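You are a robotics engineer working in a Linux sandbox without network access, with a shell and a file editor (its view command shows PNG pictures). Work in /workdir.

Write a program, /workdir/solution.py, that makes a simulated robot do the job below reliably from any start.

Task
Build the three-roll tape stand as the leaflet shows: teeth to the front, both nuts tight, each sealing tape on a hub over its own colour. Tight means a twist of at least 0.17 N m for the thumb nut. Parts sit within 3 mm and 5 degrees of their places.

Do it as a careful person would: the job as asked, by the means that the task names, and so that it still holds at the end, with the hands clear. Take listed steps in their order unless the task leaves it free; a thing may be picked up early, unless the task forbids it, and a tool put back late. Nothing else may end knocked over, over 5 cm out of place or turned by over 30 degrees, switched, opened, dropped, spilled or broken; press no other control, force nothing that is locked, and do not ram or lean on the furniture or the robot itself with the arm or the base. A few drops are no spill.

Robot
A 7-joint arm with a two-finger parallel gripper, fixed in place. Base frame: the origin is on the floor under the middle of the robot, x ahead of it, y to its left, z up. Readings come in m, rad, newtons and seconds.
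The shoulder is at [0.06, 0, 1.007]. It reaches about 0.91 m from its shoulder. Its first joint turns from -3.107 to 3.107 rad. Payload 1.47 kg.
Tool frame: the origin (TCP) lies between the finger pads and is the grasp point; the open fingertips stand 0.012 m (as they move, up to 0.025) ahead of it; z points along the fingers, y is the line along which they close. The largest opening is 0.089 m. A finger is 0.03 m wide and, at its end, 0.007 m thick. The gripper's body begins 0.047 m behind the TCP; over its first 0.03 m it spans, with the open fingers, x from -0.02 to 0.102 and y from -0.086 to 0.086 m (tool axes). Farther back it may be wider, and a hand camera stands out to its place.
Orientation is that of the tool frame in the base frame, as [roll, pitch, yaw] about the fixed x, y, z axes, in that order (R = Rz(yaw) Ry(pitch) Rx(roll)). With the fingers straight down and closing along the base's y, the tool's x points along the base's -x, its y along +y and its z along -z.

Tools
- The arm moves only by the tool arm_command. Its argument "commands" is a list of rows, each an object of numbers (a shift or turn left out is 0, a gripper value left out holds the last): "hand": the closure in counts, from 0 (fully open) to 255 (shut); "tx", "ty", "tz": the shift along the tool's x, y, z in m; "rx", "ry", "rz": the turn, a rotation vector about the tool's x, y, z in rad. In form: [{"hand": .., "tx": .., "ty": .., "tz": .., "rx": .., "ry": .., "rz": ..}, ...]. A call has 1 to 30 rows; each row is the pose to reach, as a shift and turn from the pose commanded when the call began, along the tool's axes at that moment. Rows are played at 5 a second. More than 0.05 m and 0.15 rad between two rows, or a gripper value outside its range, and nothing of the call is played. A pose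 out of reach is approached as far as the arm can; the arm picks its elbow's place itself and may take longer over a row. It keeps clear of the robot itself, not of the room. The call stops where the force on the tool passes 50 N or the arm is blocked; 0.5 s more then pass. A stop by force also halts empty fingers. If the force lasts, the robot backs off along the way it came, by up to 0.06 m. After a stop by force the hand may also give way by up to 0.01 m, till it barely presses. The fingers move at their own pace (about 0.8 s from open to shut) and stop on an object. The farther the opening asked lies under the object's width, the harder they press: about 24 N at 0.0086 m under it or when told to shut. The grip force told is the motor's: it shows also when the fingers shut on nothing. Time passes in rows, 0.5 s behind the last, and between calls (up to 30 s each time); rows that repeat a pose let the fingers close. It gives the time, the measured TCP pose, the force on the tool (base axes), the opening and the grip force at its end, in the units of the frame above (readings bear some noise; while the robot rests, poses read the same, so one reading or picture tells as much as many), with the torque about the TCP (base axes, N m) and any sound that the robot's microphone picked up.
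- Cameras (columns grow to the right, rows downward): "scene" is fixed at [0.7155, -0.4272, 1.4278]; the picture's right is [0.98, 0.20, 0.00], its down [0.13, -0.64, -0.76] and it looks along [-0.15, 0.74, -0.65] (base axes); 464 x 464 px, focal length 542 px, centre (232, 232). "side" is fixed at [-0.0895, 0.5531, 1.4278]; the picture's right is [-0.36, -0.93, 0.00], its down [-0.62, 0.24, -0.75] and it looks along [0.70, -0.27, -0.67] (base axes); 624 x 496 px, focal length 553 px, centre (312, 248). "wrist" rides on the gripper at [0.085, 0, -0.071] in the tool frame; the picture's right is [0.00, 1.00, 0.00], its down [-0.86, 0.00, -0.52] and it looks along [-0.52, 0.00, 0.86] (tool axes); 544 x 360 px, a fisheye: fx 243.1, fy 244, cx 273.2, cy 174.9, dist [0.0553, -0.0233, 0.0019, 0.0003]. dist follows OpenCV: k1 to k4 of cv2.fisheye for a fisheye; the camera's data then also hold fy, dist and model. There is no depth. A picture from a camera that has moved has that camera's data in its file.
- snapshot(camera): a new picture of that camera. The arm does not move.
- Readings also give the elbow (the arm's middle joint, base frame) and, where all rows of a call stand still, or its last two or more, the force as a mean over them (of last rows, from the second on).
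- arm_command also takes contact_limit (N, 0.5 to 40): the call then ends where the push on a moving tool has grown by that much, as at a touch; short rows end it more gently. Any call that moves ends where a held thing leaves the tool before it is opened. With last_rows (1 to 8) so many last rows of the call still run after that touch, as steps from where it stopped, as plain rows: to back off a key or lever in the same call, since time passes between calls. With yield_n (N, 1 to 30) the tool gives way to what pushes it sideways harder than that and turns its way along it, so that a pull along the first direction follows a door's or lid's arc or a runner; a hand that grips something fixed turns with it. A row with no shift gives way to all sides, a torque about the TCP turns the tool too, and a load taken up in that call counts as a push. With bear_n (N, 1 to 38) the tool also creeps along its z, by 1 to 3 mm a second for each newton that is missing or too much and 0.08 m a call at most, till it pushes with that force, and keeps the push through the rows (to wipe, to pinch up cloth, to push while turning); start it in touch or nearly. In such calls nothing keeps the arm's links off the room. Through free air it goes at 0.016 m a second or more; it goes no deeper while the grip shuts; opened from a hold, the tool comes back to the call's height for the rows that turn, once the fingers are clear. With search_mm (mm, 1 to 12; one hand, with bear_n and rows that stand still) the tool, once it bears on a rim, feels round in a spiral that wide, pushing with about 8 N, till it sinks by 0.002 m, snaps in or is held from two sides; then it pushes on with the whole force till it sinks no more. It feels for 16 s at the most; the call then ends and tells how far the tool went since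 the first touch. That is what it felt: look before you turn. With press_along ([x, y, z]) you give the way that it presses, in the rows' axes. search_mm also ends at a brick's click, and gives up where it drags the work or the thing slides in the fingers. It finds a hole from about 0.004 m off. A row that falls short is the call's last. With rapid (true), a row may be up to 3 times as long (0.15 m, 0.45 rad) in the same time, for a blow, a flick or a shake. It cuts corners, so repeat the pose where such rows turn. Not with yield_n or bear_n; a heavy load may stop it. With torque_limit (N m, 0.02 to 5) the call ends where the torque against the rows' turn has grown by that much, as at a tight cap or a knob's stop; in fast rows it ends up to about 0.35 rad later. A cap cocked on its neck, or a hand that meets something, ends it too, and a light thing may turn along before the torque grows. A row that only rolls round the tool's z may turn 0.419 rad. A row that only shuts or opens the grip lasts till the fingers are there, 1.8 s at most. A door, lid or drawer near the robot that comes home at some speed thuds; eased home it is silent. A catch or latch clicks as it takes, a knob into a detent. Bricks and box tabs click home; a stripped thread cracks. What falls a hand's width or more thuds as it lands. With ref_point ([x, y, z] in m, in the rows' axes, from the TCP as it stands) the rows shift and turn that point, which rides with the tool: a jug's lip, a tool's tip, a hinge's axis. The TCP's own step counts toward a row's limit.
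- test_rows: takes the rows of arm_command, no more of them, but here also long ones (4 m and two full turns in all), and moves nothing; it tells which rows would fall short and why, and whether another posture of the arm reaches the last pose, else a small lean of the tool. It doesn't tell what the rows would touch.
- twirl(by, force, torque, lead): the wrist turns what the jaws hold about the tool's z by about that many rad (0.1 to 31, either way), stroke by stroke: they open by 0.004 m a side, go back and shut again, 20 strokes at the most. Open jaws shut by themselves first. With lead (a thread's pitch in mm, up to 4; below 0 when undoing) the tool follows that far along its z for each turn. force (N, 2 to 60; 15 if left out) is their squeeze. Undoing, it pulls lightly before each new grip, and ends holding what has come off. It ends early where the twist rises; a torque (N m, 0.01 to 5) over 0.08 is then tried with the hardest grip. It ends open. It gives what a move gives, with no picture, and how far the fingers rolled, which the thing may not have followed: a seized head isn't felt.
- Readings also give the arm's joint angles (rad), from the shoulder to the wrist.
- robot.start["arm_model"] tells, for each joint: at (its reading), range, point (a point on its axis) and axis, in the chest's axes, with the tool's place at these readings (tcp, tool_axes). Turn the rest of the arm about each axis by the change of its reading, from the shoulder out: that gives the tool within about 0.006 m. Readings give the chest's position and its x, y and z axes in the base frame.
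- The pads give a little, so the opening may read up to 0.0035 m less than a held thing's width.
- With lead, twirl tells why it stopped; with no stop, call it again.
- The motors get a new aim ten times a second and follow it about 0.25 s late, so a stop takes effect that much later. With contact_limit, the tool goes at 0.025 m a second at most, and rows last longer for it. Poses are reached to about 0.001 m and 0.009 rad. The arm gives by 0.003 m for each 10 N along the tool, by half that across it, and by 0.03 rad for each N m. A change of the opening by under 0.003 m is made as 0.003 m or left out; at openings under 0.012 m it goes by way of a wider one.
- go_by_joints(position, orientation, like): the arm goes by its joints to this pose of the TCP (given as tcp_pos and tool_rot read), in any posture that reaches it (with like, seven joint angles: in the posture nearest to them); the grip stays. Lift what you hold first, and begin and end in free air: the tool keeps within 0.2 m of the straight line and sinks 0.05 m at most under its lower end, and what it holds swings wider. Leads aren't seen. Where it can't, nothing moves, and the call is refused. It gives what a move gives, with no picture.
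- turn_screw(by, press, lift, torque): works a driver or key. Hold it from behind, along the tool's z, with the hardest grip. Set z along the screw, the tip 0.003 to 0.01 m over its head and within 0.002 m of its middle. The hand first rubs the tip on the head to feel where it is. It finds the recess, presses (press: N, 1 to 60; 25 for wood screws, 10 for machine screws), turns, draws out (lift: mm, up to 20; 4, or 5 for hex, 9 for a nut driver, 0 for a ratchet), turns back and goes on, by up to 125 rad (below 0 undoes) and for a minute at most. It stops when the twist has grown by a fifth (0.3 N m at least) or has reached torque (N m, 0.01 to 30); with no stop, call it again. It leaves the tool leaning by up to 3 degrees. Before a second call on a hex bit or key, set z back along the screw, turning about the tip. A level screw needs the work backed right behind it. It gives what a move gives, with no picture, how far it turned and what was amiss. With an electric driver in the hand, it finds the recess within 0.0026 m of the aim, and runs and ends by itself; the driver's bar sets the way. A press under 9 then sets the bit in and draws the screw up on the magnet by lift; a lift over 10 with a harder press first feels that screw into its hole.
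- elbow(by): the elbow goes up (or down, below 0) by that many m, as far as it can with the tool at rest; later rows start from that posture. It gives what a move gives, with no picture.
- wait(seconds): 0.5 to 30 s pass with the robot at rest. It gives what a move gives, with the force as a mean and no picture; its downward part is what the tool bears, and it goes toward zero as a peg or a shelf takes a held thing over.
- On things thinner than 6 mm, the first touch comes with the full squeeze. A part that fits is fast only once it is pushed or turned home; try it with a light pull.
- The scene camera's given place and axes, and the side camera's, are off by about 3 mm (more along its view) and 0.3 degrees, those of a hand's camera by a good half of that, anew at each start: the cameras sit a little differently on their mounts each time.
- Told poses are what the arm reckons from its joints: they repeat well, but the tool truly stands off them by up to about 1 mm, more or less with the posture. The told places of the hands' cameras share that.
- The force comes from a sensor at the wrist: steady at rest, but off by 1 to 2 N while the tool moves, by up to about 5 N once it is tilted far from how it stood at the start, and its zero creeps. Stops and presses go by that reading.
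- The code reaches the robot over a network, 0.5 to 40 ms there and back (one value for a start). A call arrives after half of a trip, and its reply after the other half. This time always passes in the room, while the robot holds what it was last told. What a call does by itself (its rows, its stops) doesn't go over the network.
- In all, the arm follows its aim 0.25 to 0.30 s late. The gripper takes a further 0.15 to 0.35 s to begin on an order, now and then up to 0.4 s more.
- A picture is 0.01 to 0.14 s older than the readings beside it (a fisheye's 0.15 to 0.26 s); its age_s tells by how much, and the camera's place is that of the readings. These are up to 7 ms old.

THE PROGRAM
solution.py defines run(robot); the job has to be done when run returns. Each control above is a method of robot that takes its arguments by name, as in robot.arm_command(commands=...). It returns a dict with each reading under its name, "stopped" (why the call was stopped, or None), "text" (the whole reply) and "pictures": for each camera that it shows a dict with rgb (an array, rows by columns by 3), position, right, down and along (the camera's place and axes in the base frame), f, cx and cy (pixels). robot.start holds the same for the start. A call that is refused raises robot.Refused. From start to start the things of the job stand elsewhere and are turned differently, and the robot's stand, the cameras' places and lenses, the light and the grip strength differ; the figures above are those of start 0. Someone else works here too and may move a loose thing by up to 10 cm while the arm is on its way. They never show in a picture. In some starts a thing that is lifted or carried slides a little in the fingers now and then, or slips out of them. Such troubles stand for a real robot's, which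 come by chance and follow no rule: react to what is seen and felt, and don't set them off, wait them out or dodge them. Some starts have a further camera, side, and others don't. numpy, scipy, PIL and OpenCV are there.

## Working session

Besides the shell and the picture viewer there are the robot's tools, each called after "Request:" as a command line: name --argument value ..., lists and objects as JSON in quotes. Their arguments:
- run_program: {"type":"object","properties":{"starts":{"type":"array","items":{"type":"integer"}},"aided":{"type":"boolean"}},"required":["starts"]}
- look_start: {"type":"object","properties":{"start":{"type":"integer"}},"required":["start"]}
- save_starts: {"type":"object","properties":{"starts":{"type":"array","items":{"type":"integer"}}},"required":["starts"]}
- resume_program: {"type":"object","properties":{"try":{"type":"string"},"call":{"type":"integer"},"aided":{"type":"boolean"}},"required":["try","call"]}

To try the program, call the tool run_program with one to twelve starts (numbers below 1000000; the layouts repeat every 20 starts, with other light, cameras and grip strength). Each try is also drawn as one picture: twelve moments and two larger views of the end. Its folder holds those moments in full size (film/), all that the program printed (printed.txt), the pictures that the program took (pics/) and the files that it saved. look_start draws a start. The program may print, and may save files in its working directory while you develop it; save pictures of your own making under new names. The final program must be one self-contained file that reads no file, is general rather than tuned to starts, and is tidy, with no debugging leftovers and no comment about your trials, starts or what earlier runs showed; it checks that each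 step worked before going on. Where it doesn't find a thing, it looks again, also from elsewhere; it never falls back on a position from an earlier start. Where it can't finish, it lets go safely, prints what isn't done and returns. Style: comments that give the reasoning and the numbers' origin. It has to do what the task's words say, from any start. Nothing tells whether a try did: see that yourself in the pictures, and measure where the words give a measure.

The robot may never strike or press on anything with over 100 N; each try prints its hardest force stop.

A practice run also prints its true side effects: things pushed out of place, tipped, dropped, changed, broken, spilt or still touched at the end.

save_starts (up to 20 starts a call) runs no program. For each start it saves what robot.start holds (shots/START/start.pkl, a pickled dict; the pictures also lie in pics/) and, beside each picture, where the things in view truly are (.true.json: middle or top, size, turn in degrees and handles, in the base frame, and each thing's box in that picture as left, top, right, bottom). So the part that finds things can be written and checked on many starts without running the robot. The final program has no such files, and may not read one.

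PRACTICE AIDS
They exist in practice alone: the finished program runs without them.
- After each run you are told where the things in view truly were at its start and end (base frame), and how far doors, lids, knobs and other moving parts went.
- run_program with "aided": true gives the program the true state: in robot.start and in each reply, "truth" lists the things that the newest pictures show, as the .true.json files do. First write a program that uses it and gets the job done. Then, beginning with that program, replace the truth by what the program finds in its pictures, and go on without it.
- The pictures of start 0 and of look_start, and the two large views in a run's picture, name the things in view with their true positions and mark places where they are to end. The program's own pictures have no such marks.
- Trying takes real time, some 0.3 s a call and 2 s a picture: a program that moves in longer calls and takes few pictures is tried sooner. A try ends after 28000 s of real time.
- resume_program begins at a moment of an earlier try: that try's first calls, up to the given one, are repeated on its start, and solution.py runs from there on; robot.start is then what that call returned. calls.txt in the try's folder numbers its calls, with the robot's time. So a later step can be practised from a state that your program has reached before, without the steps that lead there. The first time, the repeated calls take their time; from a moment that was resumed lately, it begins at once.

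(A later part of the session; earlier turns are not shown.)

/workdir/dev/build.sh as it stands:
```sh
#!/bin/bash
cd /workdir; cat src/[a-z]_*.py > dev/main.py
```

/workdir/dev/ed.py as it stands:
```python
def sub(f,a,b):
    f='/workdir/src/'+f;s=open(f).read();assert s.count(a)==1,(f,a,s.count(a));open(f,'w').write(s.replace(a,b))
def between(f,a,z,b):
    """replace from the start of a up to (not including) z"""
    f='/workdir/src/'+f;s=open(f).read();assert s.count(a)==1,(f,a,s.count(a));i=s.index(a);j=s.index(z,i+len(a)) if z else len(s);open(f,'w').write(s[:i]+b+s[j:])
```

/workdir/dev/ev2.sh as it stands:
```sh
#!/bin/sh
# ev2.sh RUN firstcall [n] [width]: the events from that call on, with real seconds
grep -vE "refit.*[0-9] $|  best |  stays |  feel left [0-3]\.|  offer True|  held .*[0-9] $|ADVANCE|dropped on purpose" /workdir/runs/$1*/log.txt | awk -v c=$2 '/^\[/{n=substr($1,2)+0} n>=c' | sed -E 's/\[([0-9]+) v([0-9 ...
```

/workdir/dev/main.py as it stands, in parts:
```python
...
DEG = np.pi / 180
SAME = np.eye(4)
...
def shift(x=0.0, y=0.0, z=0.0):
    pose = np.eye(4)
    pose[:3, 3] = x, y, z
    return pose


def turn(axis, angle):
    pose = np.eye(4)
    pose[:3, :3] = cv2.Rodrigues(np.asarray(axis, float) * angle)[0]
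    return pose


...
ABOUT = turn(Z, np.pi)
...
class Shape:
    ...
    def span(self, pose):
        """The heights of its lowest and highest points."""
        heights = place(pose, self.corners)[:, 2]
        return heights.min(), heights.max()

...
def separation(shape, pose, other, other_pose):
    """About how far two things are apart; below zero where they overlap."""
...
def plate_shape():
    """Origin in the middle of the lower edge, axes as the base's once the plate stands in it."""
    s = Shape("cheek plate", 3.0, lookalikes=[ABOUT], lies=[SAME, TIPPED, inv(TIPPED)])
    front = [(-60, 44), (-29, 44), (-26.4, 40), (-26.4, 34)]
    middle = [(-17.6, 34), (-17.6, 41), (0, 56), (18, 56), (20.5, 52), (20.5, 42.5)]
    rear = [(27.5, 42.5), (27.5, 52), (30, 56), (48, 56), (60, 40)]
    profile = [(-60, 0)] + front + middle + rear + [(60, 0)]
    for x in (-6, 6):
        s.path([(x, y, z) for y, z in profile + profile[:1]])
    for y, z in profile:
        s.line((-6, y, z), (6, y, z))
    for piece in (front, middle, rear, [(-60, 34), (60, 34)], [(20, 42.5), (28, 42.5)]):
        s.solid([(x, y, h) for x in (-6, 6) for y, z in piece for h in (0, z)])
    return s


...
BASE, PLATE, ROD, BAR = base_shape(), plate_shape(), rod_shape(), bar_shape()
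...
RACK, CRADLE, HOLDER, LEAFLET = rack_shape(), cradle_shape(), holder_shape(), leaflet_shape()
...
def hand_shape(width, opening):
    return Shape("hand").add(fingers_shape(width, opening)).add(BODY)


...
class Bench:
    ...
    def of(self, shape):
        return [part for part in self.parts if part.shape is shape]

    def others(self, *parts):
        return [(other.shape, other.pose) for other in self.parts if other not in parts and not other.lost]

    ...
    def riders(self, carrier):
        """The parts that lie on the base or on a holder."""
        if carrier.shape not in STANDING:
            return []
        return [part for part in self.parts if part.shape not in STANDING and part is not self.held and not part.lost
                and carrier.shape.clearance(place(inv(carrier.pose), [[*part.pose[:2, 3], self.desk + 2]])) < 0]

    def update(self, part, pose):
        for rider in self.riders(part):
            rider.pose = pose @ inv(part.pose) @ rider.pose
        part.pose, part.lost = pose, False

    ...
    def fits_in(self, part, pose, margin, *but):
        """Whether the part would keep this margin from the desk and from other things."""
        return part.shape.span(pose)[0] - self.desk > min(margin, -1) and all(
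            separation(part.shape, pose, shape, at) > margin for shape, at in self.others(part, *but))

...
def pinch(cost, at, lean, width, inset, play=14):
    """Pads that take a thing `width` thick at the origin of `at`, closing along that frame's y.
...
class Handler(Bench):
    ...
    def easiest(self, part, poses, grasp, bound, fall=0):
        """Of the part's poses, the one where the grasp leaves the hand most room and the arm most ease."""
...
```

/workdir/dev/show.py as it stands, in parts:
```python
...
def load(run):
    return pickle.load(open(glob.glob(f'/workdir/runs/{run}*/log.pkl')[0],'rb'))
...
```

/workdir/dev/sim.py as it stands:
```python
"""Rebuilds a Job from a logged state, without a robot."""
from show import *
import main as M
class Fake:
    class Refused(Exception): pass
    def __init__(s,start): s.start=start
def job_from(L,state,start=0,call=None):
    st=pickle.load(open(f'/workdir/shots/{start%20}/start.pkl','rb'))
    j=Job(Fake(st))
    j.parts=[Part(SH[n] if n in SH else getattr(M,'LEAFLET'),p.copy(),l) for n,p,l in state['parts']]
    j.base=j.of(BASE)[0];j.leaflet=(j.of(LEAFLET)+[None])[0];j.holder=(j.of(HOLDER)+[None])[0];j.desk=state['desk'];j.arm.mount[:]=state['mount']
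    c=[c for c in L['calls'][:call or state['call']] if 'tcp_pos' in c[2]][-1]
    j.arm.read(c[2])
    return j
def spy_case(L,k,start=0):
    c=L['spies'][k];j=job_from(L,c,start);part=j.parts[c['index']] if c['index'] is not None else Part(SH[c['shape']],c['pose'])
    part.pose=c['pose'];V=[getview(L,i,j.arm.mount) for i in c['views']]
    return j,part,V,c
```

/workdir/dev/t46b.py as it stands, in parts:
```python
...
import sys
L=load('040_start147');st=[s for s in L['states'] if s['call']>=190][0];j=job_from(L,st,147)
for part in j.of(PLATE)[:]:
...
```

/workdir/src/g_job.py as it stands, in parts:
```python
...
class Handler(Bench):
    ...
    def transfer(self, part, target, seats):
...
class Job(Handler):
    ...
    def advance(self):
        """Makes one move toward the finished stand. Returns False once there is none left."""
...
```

```bash
cd /workdir; for s in 160 161 163 164 167 169 171 173; do echo == $s; sh dev/ev2.sh 041_start$s 78 400 110 | grep -E "DROP|spy.*cheek|RAKE|Trying|choose cheek plate \('cost ([1-9]|0\.[1-9])" | sed -E 's/cheek plate//; s/ v[0-9]+//; s/spy [0-9]+ r [0-9]+//; s/choose //' | cut -c1-90 | head -24; done
```

```text
== 160
91 294s DROP  h 53
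108 463s   [425 545 750] up [1, 0, 0] 0.73 err [ 0 -0 -0] tilt 90
109 504s  ('cost 2.0 w44 lean -0/-0 room 2.4', [539, 167, 736], [1, 0, 0])
153 584s  ('cost 0.7 w56 lean 45/-45 room 1.1', [499, 207, 790], [0, 1, 0])
201 629s  ('cost 2.2 w12 lean -45/45 room 31.3', [659, 214, 744], [0, 0, 1])
262 685s DROP  h 75
279 833s   [448 534 736] up [0, 0, 1] 0.62 err [ 1 -1 -0] tilt 0
Trying again: the arm was stopped: stopped in row 4: the held thing left the tool; the com
343 1038s   [503 493 739] up [-0.62, 0, 0.78] 0.56 err [ 1 -0 -0] tilt 40
359 1146s   [471 516 743] up [0.87, 0, 0.49] 0.48 err [ 0 -0 1] tilt 61
370 1288s RAKE  True [503 493 739] [-11 -16 0]
387 1365s   [493 484 750] up [-1, 0, 0] 0.69 err [ 1 -1 0] tilt 90
399 1448s RAKE  True [466 509 743] [-11 -14 0]
416 1504s   [454 492 743] up [0.88, 0.01, 0.47] 0.47 err [ 1 -1 0] tilt 64
424 1565s RAKE  True [454 492 743] [13 15 0]
441 1614s   [467 509 743] up [0.89, 0.01, 0.46] 0.46 err [ 1 -0 0] tilt 64
455 1681s RAKE  True [467 509 743] [-135 78 0]
472 1729s   [361 558 756] up [-0.93, 0, -0.36] 0.47 err [ 1 -1 0] tilt 111
473 1754s  ('cost 0.7 w56 lean 45/-45 room 0.6', [499, 207, 790], [0, -1, 0])
Trying again: the  is not where it was
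496 1811s   [358 320 794] up [0.75, -0.49, -0.45] 0.27 err [ -14 -243 35] tilt 111
511 1856s   [317 342 742] up [03, 07, 1] 0.20 err [ -61 -195 24] tilt 111
527 1953s   [268 562 744] up [-1, 0, 0] 0.35 err [-59 2 -12] tilt 64
542 1997s   [259 564 729] up [0, 0, 1] 0.28 err [-90 -13 1] tilt 64
== 161
91 259s DROP  h 37
108 415s   [344 600 736] up [0, 0, 1] 0.53 err [ 0 -1 -0] tilt 0
158 472s DROP  h 52
176 582s   [368 572 736] up [0, 0, 1] 0.54 err [ 1 -1 -0] tilt 0
227 636s DROP  h 89
244 774s   [392 541 739] up [-0.66, 0, 0.75] 0.39 err [ 0 -1 -1] tilt 42
261 1046s   [353 592 790] up [-0.39, 0.39, -0.83] 0.26 err [-43 36 6] tilt 42
276 1134s   [406 534 775] up [-0.99, -0.1, -0.1] 0.18 err [ 6 -3 11] tilt 42
277 1145s  ('cost 0.6 w12 lean 9/12 room 1.1', [514, 352, 744], [0, 0, 1])
325 1183s DROP  h 33
343 1270s   [411 514 735] up [0, 0, 1] 0.50 err [ 0 -1 -1] tilt 0
== 163
94 285s DROP  h 68
111 437s   [532 169 735] up [0, 0, 1] 0.59 err [ 1 0 -1] tilt 0
161 494s DROP  h 39
178 596s   [532 128 749] up [1, 0, 0] 0.73 err [ 1 0 -1] tilt 90
179 664s  ('cost 1.9 w56 lean 0/-0 room 3.2', [352, -259, 735], [1, 0, 0])
222 726s  ('cost 0.7 w56 lean 45/-45 room 1.1', [512, -19, 789], [0, 1, 0])
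363 891s DROP  h 54
380 1053s   [533 98 735] up [0, 0, 1] 0.55 err [ 1 -0 -1] tilt 0
428 1100s DROP  h 80
445 1221s   [535 61 735] up [0, 0, 1] 0.55 err [ 1 -0 -1] tilt 0
== 164
106 293s  ('cost 0.6 w12 lean 12/12 room 1.9', [537, 454, 744], [0, 0, 1])
121 310s DROP  h 73
138 472s   [335 678 735] up [0, 0, 1] 0.58 err [ 1 -1 -1] tilt 0
139 483s  ('cost 0.6 w12 lean 12/12 room 1.1', [537, 454, 744], [0, 0, 1])
170 515s  ('cost 0.6 w12 lean 12/12 room 2.0', [524, 414, 744], [0, 0, 1])
185 529s DROP  h 83
202 690s   [367 654 750] up [1, 0, 0] 0.74 err [ 0 -1 -0] tilt 90
203 857s  ('cost 2.5 w44 lean -0/-0 room 0.7', [564, 198, 736], [1, 0, 0])
246 925s  ('cost 0.7 w56 lean 30/-60 room 1.2', [544, 218, 790], [0, 1, 0])
Trying again: the arm fell short
397 1109s  ('cost 0.6 w12 lean 12/12 room 2.0', [511, 374, 744], [0, 0, 1])
412 1121s DROP  h 72
429 1254s   [394 634 739] up [-0.58, 0, 0.82] 0.42 err [ 0 -0 -0] tilt 37
430 1264s  ('cost 1.2 w12 lean 19/24 room 2.4', [511, 374, 744], [0, 0, 1])
465 1298s  ('cost 0.6 w12 lean 12/12 room 14.7', [499, 334, 744], [0, 0, 1])
481 1311s DROP  h 46
498 1401s   [420 616 736] up [0, 0, 1] 0.56 err [ 0 -0 -0] tilt 0
499 1409s  ('cost 0.6 w12 lean 12/12 room 14.8', [499, 334, 744], [0, 0, 1])
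== 167
92 236s DROP  h 84
110 318s   [361 558 735] up [0, 0, 1] 0.62 err [-1 -0 -1] tilt 0
159 370s DROP  h 48
177 500s   [381 529 735] up [0, 0, 1] 0.63 err [-1 0 -1] tilt 0
228 567s DROP  h 79
245 703s   [422 468 736] up [-0.22, 0, 0.98] 0.55 err [-0 0 -0] tilt 14
261 859s   [401 502 739] up [0.62, 0, 0.79] 0.53 err [-1 -1 -0] tilt 39
271 1006s RAKE  True [422 468 736] [-16 -11 0]
287 1124s   [402 460 738] up [-0.57, 0, 0.82] 0.58 err [-1 -1 -1] tilt 36
338 1180s DROP  h 70
355 1290s   [399 475 743] up [0, 0, 1] 0.60 err [-1 0 -1] tilt 0
== 169
78 252s  ('cost 0.6 w12 lean 12/12 room 1.9', [567, 452, 743], [0, 0, 1])
93 267s DROP  h 81
110 434s   [353 640 736] up [0, 0, 1] 0.61 err [-1 0 -0] tilt 0
111 444s  ('cost 0.6 w12 lean 12/12 room 1.3', [567, 452, 743], [0, 0, 1])
158 491s DROP  h 68
175 640s   [383 616 739] up [0.59, 0.01, 0.8] 0.49 err [-1 0 -1] tilt 37
176 649s  ('cost 1.2 w12 lean 19/24 room 2.2', [550, 413, 743], [0, 0, 1])
224 683s DROP  h 56
241 828s   [407 597 736] up [0, 0, 1] 0.58 err [-1 0 -0] tilt 0
289 870s DROP  h 55
306 1027s   [438 575 736] up [0, 0, 1] 0.63 err [-0 0 -0] tilt 0
== 171
92 267s DROP  h 81
109 433s   [567 101 735] up [0, 0, 1] 0.57 err [-0 1 -1] tilt 0
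157 488s DROP  h 71
174 637s   [558 60 749] up [1, 0, 0] 0.72 err [-0 1 -1] tilt 90
175 697s  ('cost 1.9 w56 lean -0/-0 room 3.9', [384, -269, 735], [1, 0, 0])
219 775s  ('cost 0.7 w56 lean 30/-60 room 1.2', [444, 130, 789], [0, 1, 0])
313 1033s   [447 133 729] up [0, 0, 1] 0.61 err [-0 1 -1] tilt 0
378 1101s DROP  h 34
395 1226s   [551 31 735] up [0, 0, 1] 0.65 err [-0 1 -1] tilt 0
442 1272s DROP  h 89
459 1364s   [542 4 749] up [1, 0, 0] 0.75 err [-0 2 -1] tilt 90
460 1383s  ('cost 0.7 w56 lean -45/45 room 0.3', [385, -270, 789], [0, 1, 0])
== 173
148 337s DROP  h 45
165 469s   [377 526 735] up [0, 0, 1] 0.58 err [-0 -1 -1] tilt 5
180 575s   [377 526 735] up [0, 0, 1] 0.46 err [-0 -1 -1] tilt 5
196 723s   [303 553 738] up [-0.57, 0, 0.82] 0.47 err [-1 -1 -1] tilt 36
212 856s   [337 540 737] up [-0.54, 0, 0.84] 0.44 err [-1 -1 -2] tilt 35
224 1035s RAKE  True [337 540 737] [ 6 17 0]
250 1199s RAKE  True [309 569 738] [ -7 -18 0]
266 1272s   [303 546 738] up [-0.59, 0, 0.81] 0.48 err [-1 -1 -1] tilt 37
267 1387s RAKE  False [379 526 735] [0 0 0]
278 1406s RAKE  True [339 540 737] [ 5 20 0]
295 1461s   [345 562 738] up [-0.56, 0, 0.83] 0.47 err [-1 -0 -1] tilt 35
296 1531s RAKE  False [385 547 735] [0 0 0]
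304 1555s RAKE  True [310 569 738] [-12 -37 0]
320 1606s   [302 524 738] up [-0.63, 0, 0.78] 0.43 err [-1 -1 -1] tilt 41
321 1671s RAKE  False [380 517 735] [0 0 0]
321 1686s RAKE  False [338 524 738] [0 0 0]
329 1704s RAKE  True [302 524 738] [ -2 -19 0]
345 1759s   [297 501 742] up [-0.85, 0, 0.53] 0.42 err [-2 -0 -0] tilt 59
346 1824s RAKE  False [379 502 735] [0 0 0]
354 1840s RAKE  True [336 505 738] [ 0 19 0]
370 1892s   [337 526 738] up [-0.57, 01, 0.82] 0.44 err [-2 -1 -1] tilt 36
371 1962s RAKE  False [380 522 735] [0 0 0]
381 1980s RAKE  True [337 526 738] [ 1 19 0]
397 2031s   [339 547 737] up [-0.56, 0, 0.83] 0.45 err [-1 -0 -1] tilt 36
```

```bash
cd /workdir/dev && export OMP_NUM_THREADS=1 && cat > t49.py <<'E'
from sim import *
import sys
across=turn(Z,np.pi/2)
extra=[pinch(1,shift(0,y,h)@across@face,lean,12,(15,tip),7) for y,h in ((9,56),(35,56),(-45,44),(-62,44),(62,48)) for face in (SAME,ABOUT) for lean in (0,25,45,-20) for tip in (8,14)]
for run,call in (('041_start160',359),('041_start160',387),('041_start173',212),('041_start173',266),('041_start173',345),('041_start167',261),('040_start147',190)):
  L=load(run);st=[s for s in L['states'] if s['call']>=call][0];j=job_from(L,st,int(run.split('start')[1]));print(run,call)
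  for part in j.riders(j.of(RACK)[0]):
    print(' ',part.pose[:3,3].round(),part.pose[2,:3])
    for name,G in (('old',j.handling[PLATE].turning+j.handling[PLATE].fitting),('new',extra)):
      R=[]
      for g in G:
        t=part.pose@g.pose
        if t[2,2]<-np.cos(68*DEG) and abs(t[2,1])<np.sin(46.5*DEG):
            h=hand_shape(g.width,g.opening)
            gaps=[('desk',h.span(t)[0]-j.desk)]+[(s.name,separation(h,t,s,p)) for s,p in j.others(part)]
            n,r=min(gaps,key=lambda e:e[1]);R.append((round(float(r),1),n,g.width,g.pose[:3,3].round().tolist(),t[2,:3].round(1).tolist(),g))
      R.sort(key=lambda r:-r[0])
      for r in R[:1]: print('    ',name,r[:-1],'n ok',sum(r[0]>-1 for r in R),'reach',sum(j.easiest(part,[part.pose],r[-1],30)[0] is not None for r in R if r[0]>-1))
E
python t49.py
```

```text
041_start160 359
  [503. 493. 739.] [-0.62  0.    0.78]
     old (-1.7, 'cheek plate', 12, [0.0, 23.0, 43.0], [0.4, 0.6, -0.7]) n ok 0 reach 0
     new (18.4, 'cheek plate', 12, [0.0, 35.0, 74.0], [-0.0, 0.6, -0.8]) n ok 51 reach 32
  [471. 516. 743.] [0.87 0.   0.49]
     old (-4.3, 'cheek plate', 56, [15.0, 4.0, 28.0], [0.6, -0.5, -0.6]) n ok 0 reach 0
041_start160 387
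  [493. 484. 750.] [-1. -0. -0.]
     old (-2.3, 'cheek plate', 56, [-19.0, -3.0, 28.0], [0.0, 0.0, -1.0]) n ok 0 reach 0
  [466. 509. 743.] [0.87 0.   0.49]
     old (-3.2, 'plate rack', 56, [15.0, 4.0, 28.0], [0.6, -0.5, -0.6]) n ok 0 reach 0
041_start173 212
  [377. 526. 734.] [ 0. -0.  1.]
     old (-5.4, 'cheek plate', 12, [-0.0, 14.0, 52.0], [-0.0, 0.0, -1.0]) n ok 0 reach 0
     new (6.1, 'cheek plate', 12, [-0.0, 35.0, 74.0], [-0.0, 0.0, -1.0]) n ok 22 reach 21
  [303. 553. 737.] [-0.57 -0.    0.82]
     old (-11.8, 'cheek plate', 12, [-0.0, 14.0, 52.0], [-0.0, -0.6, -0.8]) n ok 0 reach 0
     new (-0.9, 'cheek plate', 12, [0.0, 69.0, 64.0], [0.4, 0.6, -0.7]) n ok 4 reach 0
  [337. 540. 737.] [-0.54 -0.    0.84]
     old (-7.8, 'cheek plate', 12, [-0.0, 1.0, 55.0], [0.4, -0.5, -0.7]) n ok 0 reach 0
     new (-4.5, 'cheek plate', 12, [0.0, 16.0, 72.0], [0.4, 0.5, -0.8]) n ok 0 reach 0
  [407. 515. 735.] [0. 0. 1.]
     old (0.2, 'cheek plate', 12, [-0.0, 14.0, 52.0], [0.0, 0.0, -1.0]) n ok 50 reach 34
     new (9.5, 'cheek plate', 12, [-0.0, 68.0, 64.0], [-0.3, 0.0, -0.9]) n ok 76 reach 58
041_start173 266
  [379. 526. 735.] [ 0. -0.  1.]
     old (-5.6, 'cheek plate', 12, [-0.0, 9.0, 48.0], [-0.0, 0.0, -1.0]) n ok 0 reach 0
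     new (6.2, 'cheek plate', 12, [-0.0, 35.0, 74.0], [-0.0, 0.0, -1.0]) n ok 21 reach 20
  [303. 546. 738.] [-0.59 -0.    0.81]
     old (-12.0, 'cheek plate', 12, [-0.0, 14.0, 52.0], [-0.0, -0.6, -0.8]) n ok 0 reach 0
     new (1.9, 'cheek plate', 12, [-0.0, -74.0, 56.0], [0.6, -0.6, -0.6]) n ok 1 reach 1
  [339. 540. 737.] [-0.54 -0.    0.84]
     old (-8.8, 'cheek plate', 12, [-0.0, -15.0, 48.0], [0.2, -0.5, -0.8]) n ok 0 reach 0
     new (-4.2, 'cheek plate', 12, [-0.0, 35.0, 74.0], [-0.0, -0.5, -0.8]) n ok 0 reach 0
  [410. 517. 735.] [0. 0. 1.]
     old (0.2, 'cheek plate', 12, [-0.0, 14.0, 52.0], [0.0, 0.0, -1.0]) n ok 50 reach 34
     new (9.5, 'cheek plate', 12, [-0.0, 68.0, 64.0], [-0.3, 0.0, -0.9]) n ok 76 reach 58
041_start173 345
  [379. 502. 735.] [ 0. -0.  1.]
     old (-5.1, 'cheek plate', 12, [-0.0, 9.0, 54.0], [-0.7, 0.0, -0.7]) n ok 0 reach 0
     new (6.3, 'cheek plate', 12, [-0.0, 35.0, 74.0], [-0.0, 0.0, -1.0]) n ok 22 reach 21
  [297. 501. 742.] [-0.85 -0.    0.53]
     old (-2.0, 'plate rack', 44, [-26.0, -52.0, 22.0], [-0.0, 0.5, -0.8]) n ok 0 reach 0
  [336. 505. 738.] [-0.56 -0.    0.83]
     old (-8.7, 'cheek plate', 12, [-0.0, -15.0, 48.0], [0.2, -0.6, -0.8]) n ok 0 reach 0
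     new (-4.5, 'cheek plate', 12, [-0.0, 41.0, 72.0], [-0.3, -0.6, -0.8]) n ok 0 reach 0
  [410. 501. 735.] [0. 0. 1.]
     old (0.2, 'cheek plate', 12, [-0.0, 14.0, 52.0], [0.0, 0.0, -1.0]) n ok 50 reach 34
     new (9.5, 'cheek plate', 12, [-0.0, 68.0, 64.0], [-0.3, 0.0, -0.9]) n ok 76 reach 60
041_start167 261
  [422. 468. 736.] [-0.22  0.    0.98]
     old (-4.7, 'cheek plate', 12, [0.0, 23.0, 43.0], [0.5, 0.2, -0.8]) n ok 0 reach 0
     new (9.6, 'cheek plate', 12, [0.0, 42.0, 72.0], [0.4, 0.2, -0.9]) n ok 33 reach 28
  [401. 502. 739.] [ 0.62 -0.    0.79]
     old (-8.4, 'cheek plate', 12, [-0.0, 3.0, 55.0], [-0.4, 0.6, -0.7]) n ok 0 reach 0
     new (-4.9, 'cheek plate', 12, [-0.0, 35.0, 74.0], [-0.0, 0.6, -0.8]) n ok 0 reach 0
040_start147 190
  [397. 503. 742.] [ 0.88 -0.    0.48]
     old (-2.9, 'plate rack', 56, [15.0, 14.0, 28.0], [0.6, 0.5, -0.6]) n ok 0 reach 0
  [423. 467. 757.] [-0.92  0.   -0.39]
     old (-3.7, 'cheek plate', 56, [-21.0, 15.0, 28.0], [-0.2, 0.4, -0.9]) n ok 0 reach 0
```

```bash
cd /workdir/dev && export OMP_NUM_THREADS=1 && python - <<'E'
from ed import *
between('g_job.py','''        for group in ([part for part in parts if part.strayed], parts):
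''','''        for part in parts:
            part.lost = True  # a fresh''','''        strayed = [part for part in parts if part.strayed]
        in_the_way = [part for part in strayed if separation(part.shape, part.pose, target.shape, target.pose) < 20]
        for group, pushed in ((strayed, in_the_way), (parts, parts)):
            # A part that is caught in a slot only drags its holder along, so the others are pushed first.
            pushed = sorted(pushed, key=lambda part: part.failures - 3 * self.fits_in(part, part.pose, -3))
            if (any(self.transfer(part, target, seats) for part in group)
                    or any(map(self.shunt, group)) or any(map(self.rake, pushed))):
                return
''')
between('f_grasps.py','''    # A fallen plate may show''','''    # A bar on its back slopes''','''    # Of plates that have fallen on one another, just the rim may be free, and that only toward one end.
    fallen = [pinch(1 + abs(y) / 40 + (8 - tip) / 8, shift(0, y, height / 2) @ side @ shift(z=6) @ face, 0,
                    height, (15, tip), 7)
              for y, height in ((-52, 44), (-40, 44), (9, 56), (38, 56), (55, 56))
              for side in (TIPPED, inv(TIPPED)) for face in (across, inv(across)) for tip in (8, 4)]
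    fallen += [pinch(1 + abs(y) / 40 + (14 - tip) / 8 + abs(lean) / 45, shift(0, y, height) @ face, lean,
                     12, (15, tip), 7)
               for y, height in ((-57, 44), (-42, 44), (9, 56), (35, 56), (54, 48))
               for face in (across, inv(across)) for lean in (-20, 0, 25, 45) for tip in (14, 9)]
''')
E
cd /workdir && sh dev/build.sh && cd dev && cat > t50.py <<'E'
"""what would the job do next?"""
from sim import *
import sys,time
class Stop(Exception): pass
for a in sys.argv[1:]:
    run,call=a.split(':');L=load(run);st=[s for s in L['states'] if s['call']>=int(call)][0];j=job_from(L,st,int(run.split('start')[1]))
    for p,d in zip(j.parts,st['more']): vars(p).update(d)
    j.tapes=[j.parts[k] for k in st['tapes']]
    def pick(part,w): raise Stop('pick %s %s cost %.1f w%d at %s -> %s %s'%(part.shape.name,part.pose[:3,3].round(),w.grasp.cost,w.grasp.width,w.grasp.pose[:3,3].round(),w.end[:3,3].round(),w.end[2,:3].round(1)))
    def go(goal,then=(),opening=None): raise Stop('go %s %s'%(goal[:3,3].round(),[p[:3,3].round() for p in then]))
    j.pick=pick;j.go=go;j.holds=lambda:False;t=time.time()
    try: j.advance()
    except (Stop,Trouble) as e: print(a,e,'%.0fs'%(time.time()-t),flush=True)
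E
(python t50.py 041_start160:359 041_start160:387 041_start173:212 041_start173:266 > /tmp/a.txt & python t50.py 041_start173:345 041_start167:261 040_start147:190 > /tmp/b.txt; wait); cat /tmp/a.txt /tmp/b.txt
```

```text
041_start160:359 pick cheek plate [503. 493. 739.] cost 1.7 w12 at [ 0.  5. 67.] -> [459. 267. 730.] [0. 0. 1.] 2s
041_start160:387 go [555. 526. 821.] [array([555., 526., 776.]), array([537., 503., 776.])] 78s
041_start173:212 pick cheek plate [377. 526. 734.] cost 1.9 w12 at [ 0. 35. 68.] -> [411. 320. 729.] [0. 0. 1.] 1s
041_start173:266 pick cheek plate [379. 526. 735.] cost 1.9 w12 at [ 0. 35. 68.] -> [411. 320. 729.] [0. 0. 1.] 1s
041_start173:345 pick cheek plate [379. 502. 735.] cost 1.9 w12 at [ 0. 35. 68.] -> [411. 320. 729.] [0. 0. 1.] 1s
041_start167:261 pick cheek plate [422. 468. 736.] cost 1.9 w12 at [-0. 35. 68.] -> [443. 400. 730.] [0. 0. 1.] 2s
040_start147:190 go [494. 491. 817.] [array([494., 491., 772.]), array([469., 474., 772.])] 60s
```

```bash
cd /workdir && ls -la . src dev | head -120 && cat solution.py && sh dev/build.sh && wc -l dev/main.py && awk 'length>120' dev/main.py | wc -l
```

```text
.:
total 44
drwxr-xr-x  10 agent agent 4096 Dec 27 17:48 .
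drwxr-xr-x  22 root  root  4096 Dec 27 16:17 ..
drwxr-xr-x   4 agent agent 4096 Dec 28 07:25 dev
drwxr-xr-x   5 agent agent 4096 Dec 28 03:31 old
drwxr-xr-x   2 agent agent 4096 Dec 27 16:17 pics
drwxr-xr-x 182 agent agent 4096 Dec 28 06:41 runs
drwxr-xr-x  22 agent agent 4096 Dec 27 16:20 shots
-rw-r--r--   1 agent agent  173 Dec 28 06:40 solution.py
drwxr-xr-x   2 agent agent 4096 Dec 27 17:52 src
drwxr-xr-x   3 agent agent 4096 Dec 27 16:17 start0
drwxr-xr-x   2 agent agent 4096 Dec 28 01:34 v

dev:
total 592
drwxr-xr-x  4 agent agent  4096 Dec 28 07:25 .
drwxr-xr-x 10 agent agent  4096 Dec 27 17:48 ..
drwxr-xr-x  2 agent agent  4096 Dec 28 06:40 __pycache__
-rw-r--r--  1 agent agent  4739 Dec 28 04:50 b0.txt
-rw-r--r--  1 agent agent  4656 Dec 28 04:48 b1.txt
-rw-r--r--  1 agent agent  2632 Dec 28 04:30 bench.py
-rw-r--r--  1 agent agent  1051 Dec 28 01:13 bias.py
-rwxr-xr-x  1 agent agent    58 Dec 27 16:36 build.sh
-rw-r--r--  1 agent agent   792 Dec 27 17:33 calls.py
-rw-r--r--  1 agent agent  1600 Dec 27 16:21 cam.py
drwxr-xr-x  2 agent agent  4096 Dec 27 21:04 cases
-rw-r--r--  1 agent agent  2186 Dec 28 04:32 cases.pkl
-rw-r--r--  1 agent agent  2239 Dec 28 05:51 cases.py
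-rw-r--r--  1 agent agent   893 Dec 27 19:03 crop.py
-rw-r--r--  1 agent agent  4711 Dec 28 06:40 drops.py
-rw-r--r--  1 agent agent  2353 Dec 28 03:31 e1.py
-rw-r--r--  1 agent agent  2475 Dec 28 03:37 e2.py
-rw-r--r--  1 agent agent  1468 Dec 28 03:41 e3.py
-rw-r--r--  1 agent agent  2066 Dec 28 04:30 e4.py
-rw-r--r--  1 agent agent   626 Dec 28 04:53 e5.py
-rw-r--r--  1 agent agent   377 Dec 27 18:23 ed.py
-rw-r--r--  1 agent agent  1157 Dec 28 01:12 ends.py
-rw-r--r--  1 agent agent   435 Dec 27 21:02 ev.sh
-rw-r--r--  1 agent agent   462 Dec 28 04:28 ev2.sh
-rw-r--r--  1 agent agent   820 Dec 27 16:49 lay.py
-rwxr-xr-x  1 agent agent   231 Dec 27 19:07 lg.sh
-rw-r--r--  1 agent agent  1601 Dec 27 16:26 m1.py
-rw-r--r--  1 agent agent   823 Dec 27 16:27 m2.py
-rw-r--r--  1 agent agent  3880 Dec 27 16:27 m3.py
-rw-r--r--  1 agent agent 99655 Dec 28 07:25 main.py
-rw-r--r--  1 agent agent 85021 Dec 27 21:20 main_old.py
-rw-r--r--  1 agent agent  4747 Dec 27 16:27 meas.py
-rw-r--r--  1 agent agent   564 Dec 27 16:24 mont.py
-rw-r--r--  1 agent agent  1108 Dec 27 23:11 multi.py
-rw-r--r--  1 agent agent  1905 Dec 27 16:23 mv.py
-rw-r--r--  1 agent agent   817 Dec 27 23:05 nat.py
-rw-r--r--  1 agent agent   345 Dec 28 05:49 o1.txt
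-rw-r--r--  1 agent agent   710 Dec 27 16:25 ortho.py
-rw-r--r--  1 agent agent  7434 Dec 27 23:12 rec.py
-rw-r--r--  1 agent agent   740 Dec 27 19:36 rf.py
-rw-r--r--  1 agent agent   538 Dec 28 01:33 sheet.py
-rw-r--r--  1 agent agent  1718 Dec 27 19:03 show.py
-rw-r--r--  1 agent agent   926 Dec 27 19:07 sim.py
-rw-r--r--  1 agent agent  1374 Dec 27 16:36 t1.py
-rw-r--r--  1 agent agent  1014 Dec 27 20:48 t10.py
-rw-r--r--  1 agent agent  1635 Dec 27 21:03 t11.py
-rw-r--r--  1 agent agent   897 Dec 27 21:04 t12.py
-rw-r--r--  1 agent agent  4250 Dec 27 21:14 t13.py
-rw-r--r--  1 agent agent   483 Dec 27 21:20 t14.py
-rw-r--r--  1 agent agent  1161 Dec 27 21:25 t15.py
-rw-r--r--  1 agent agent   700 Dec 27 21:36 t16.py
-rw-r--r--  1 agent agent  1512 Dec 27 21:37 t17.py
-rw-r--r--  1 agent agent   614 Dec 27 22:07 t18.py
-rw-r--r--  1 agent agent  1245 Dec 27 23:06 t19.py
-rw-r--r--  1 agent agent   763 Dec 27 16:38 t2.py
-rw-r--r--  1 agent agent   969 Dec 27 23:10 t20.py
-rw-r--r--  1 agent agent   695 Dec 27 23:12 t21.py
-rw-r--r--  1 agent agent   517 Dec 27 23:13 t22.py
-rw-r--r--  1 agent agent   379 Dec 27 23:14 t23.py
-rw-r--r--  1 agent agent   991 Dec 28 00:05 t24.py
-rw-r--r--  1 agent agent   570 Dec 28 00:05 t25.py
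-rw-r--r--  1 agent agent  2452 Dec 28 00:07 t26.py
-rw-r--r--  1 agent agent   403 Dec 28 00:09 t27.py
-rw-r--r--  1 agent agent   910 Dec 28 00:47 t28.py
-rw-r--r--  1 agent agent  1060 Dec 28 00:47 t29.py
-rw-r--r--  1 agent agent   509 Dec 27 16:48 t3.py
-rw-r--r--  1 agent agent  1175 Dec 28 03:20 t30.py
-rw-r--r--  1 agent agent  1771 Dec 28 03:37 t31.py
-rw-r--r--  1 agent agent  1148 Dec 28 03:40 t32.py
-rw-r--r--  1 agent agent   894 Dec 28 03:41 t33.py
-rw-r--r--  1 agent agent   914 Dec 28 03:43 t34.py
-rw-r--r--  1 agent agent   453 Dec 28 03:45 t35.py
-rw-r--r--  1 agent agent  1914 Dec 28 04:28 t36.py
-rw-r--r--  1 agent agent   795 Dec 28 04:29 t37.py
-rw-r--r--  1 agent agent  1288 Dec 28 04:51 t38.py
-rw-r--r--  1 agent agent   814 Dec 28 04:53 t39.py
-rw-r--r--  1 agent agent   280 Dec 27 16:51 t4.py
-rw-r--r--  1 agent agent   596 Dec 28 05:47 t40.py
-rw-r--r--  1 agent agent  1610 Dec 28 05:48 t41.py
-rw-r--r--  1 agent agent  1080 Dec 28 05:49 t42.py
-rw-r--r--  1 agent agent  1526 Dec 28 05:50 t43.py
-rw-r--r--  1 agent agent  1252 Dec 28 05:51 t44.py
-rw-r--r--  1 agent agent   307 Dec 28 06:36 t45.py
-rw-r--r--  1 agent agent   695 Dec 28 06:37 t46.py
-rw-r--r--  1 agent agent   741 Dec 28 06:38 t46b.py
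-rw-r--r--  1 agent agent   812 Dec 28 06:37 t47.py
-rw-r--r--  1 agent agent  1358 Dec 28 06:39 t48.py
-rw-r--r--  1 agent agent  1329 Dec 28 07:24 t49.py
-rw-r--r--  1 agent agent  2226 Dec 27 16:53 t5.py
-rw-r--r--  1 agent agent   846 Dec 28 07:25 t50.py
-rw-r--r--  1 agent agent   518 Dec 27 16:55 t6.py
-rw-r--r--  1 agent agent   837 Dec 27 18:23 t7.py
-rw-r--r--  1 agent agent  1325 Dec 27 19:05 t8.py
-rw-r--r--  1 agent agent  1048 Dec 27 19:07 t9.py
-rw-r--r--  1 agent agent  1137 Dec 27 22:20 top.py
-rw-r--r--  1 agent agent   448 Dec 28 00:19 tr.sh
-rw-r--r--  1 agent agent  1074 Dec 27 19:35 tw.py
-rw-r--r--  1 agent agent    98 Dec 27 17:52 wrap.py

src:
total 120
drwxr-xr-x  2 agent agent  4096 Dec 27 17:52 .
drwxr-xr-x 10 agent agent  4096 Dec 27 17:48 ..
-rw-r--r--  1 agent agent  2595 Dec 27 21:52 a_head.py
import sys; sys.path.insert(0,'/workdir/dev')
import rec,main,drops
def run(robot): rec.main(main,robot,drops.lifts({'cheek plate':1},stop_after=['plate'],most=4),cap=2400)
1986 dev/main.py
0
```

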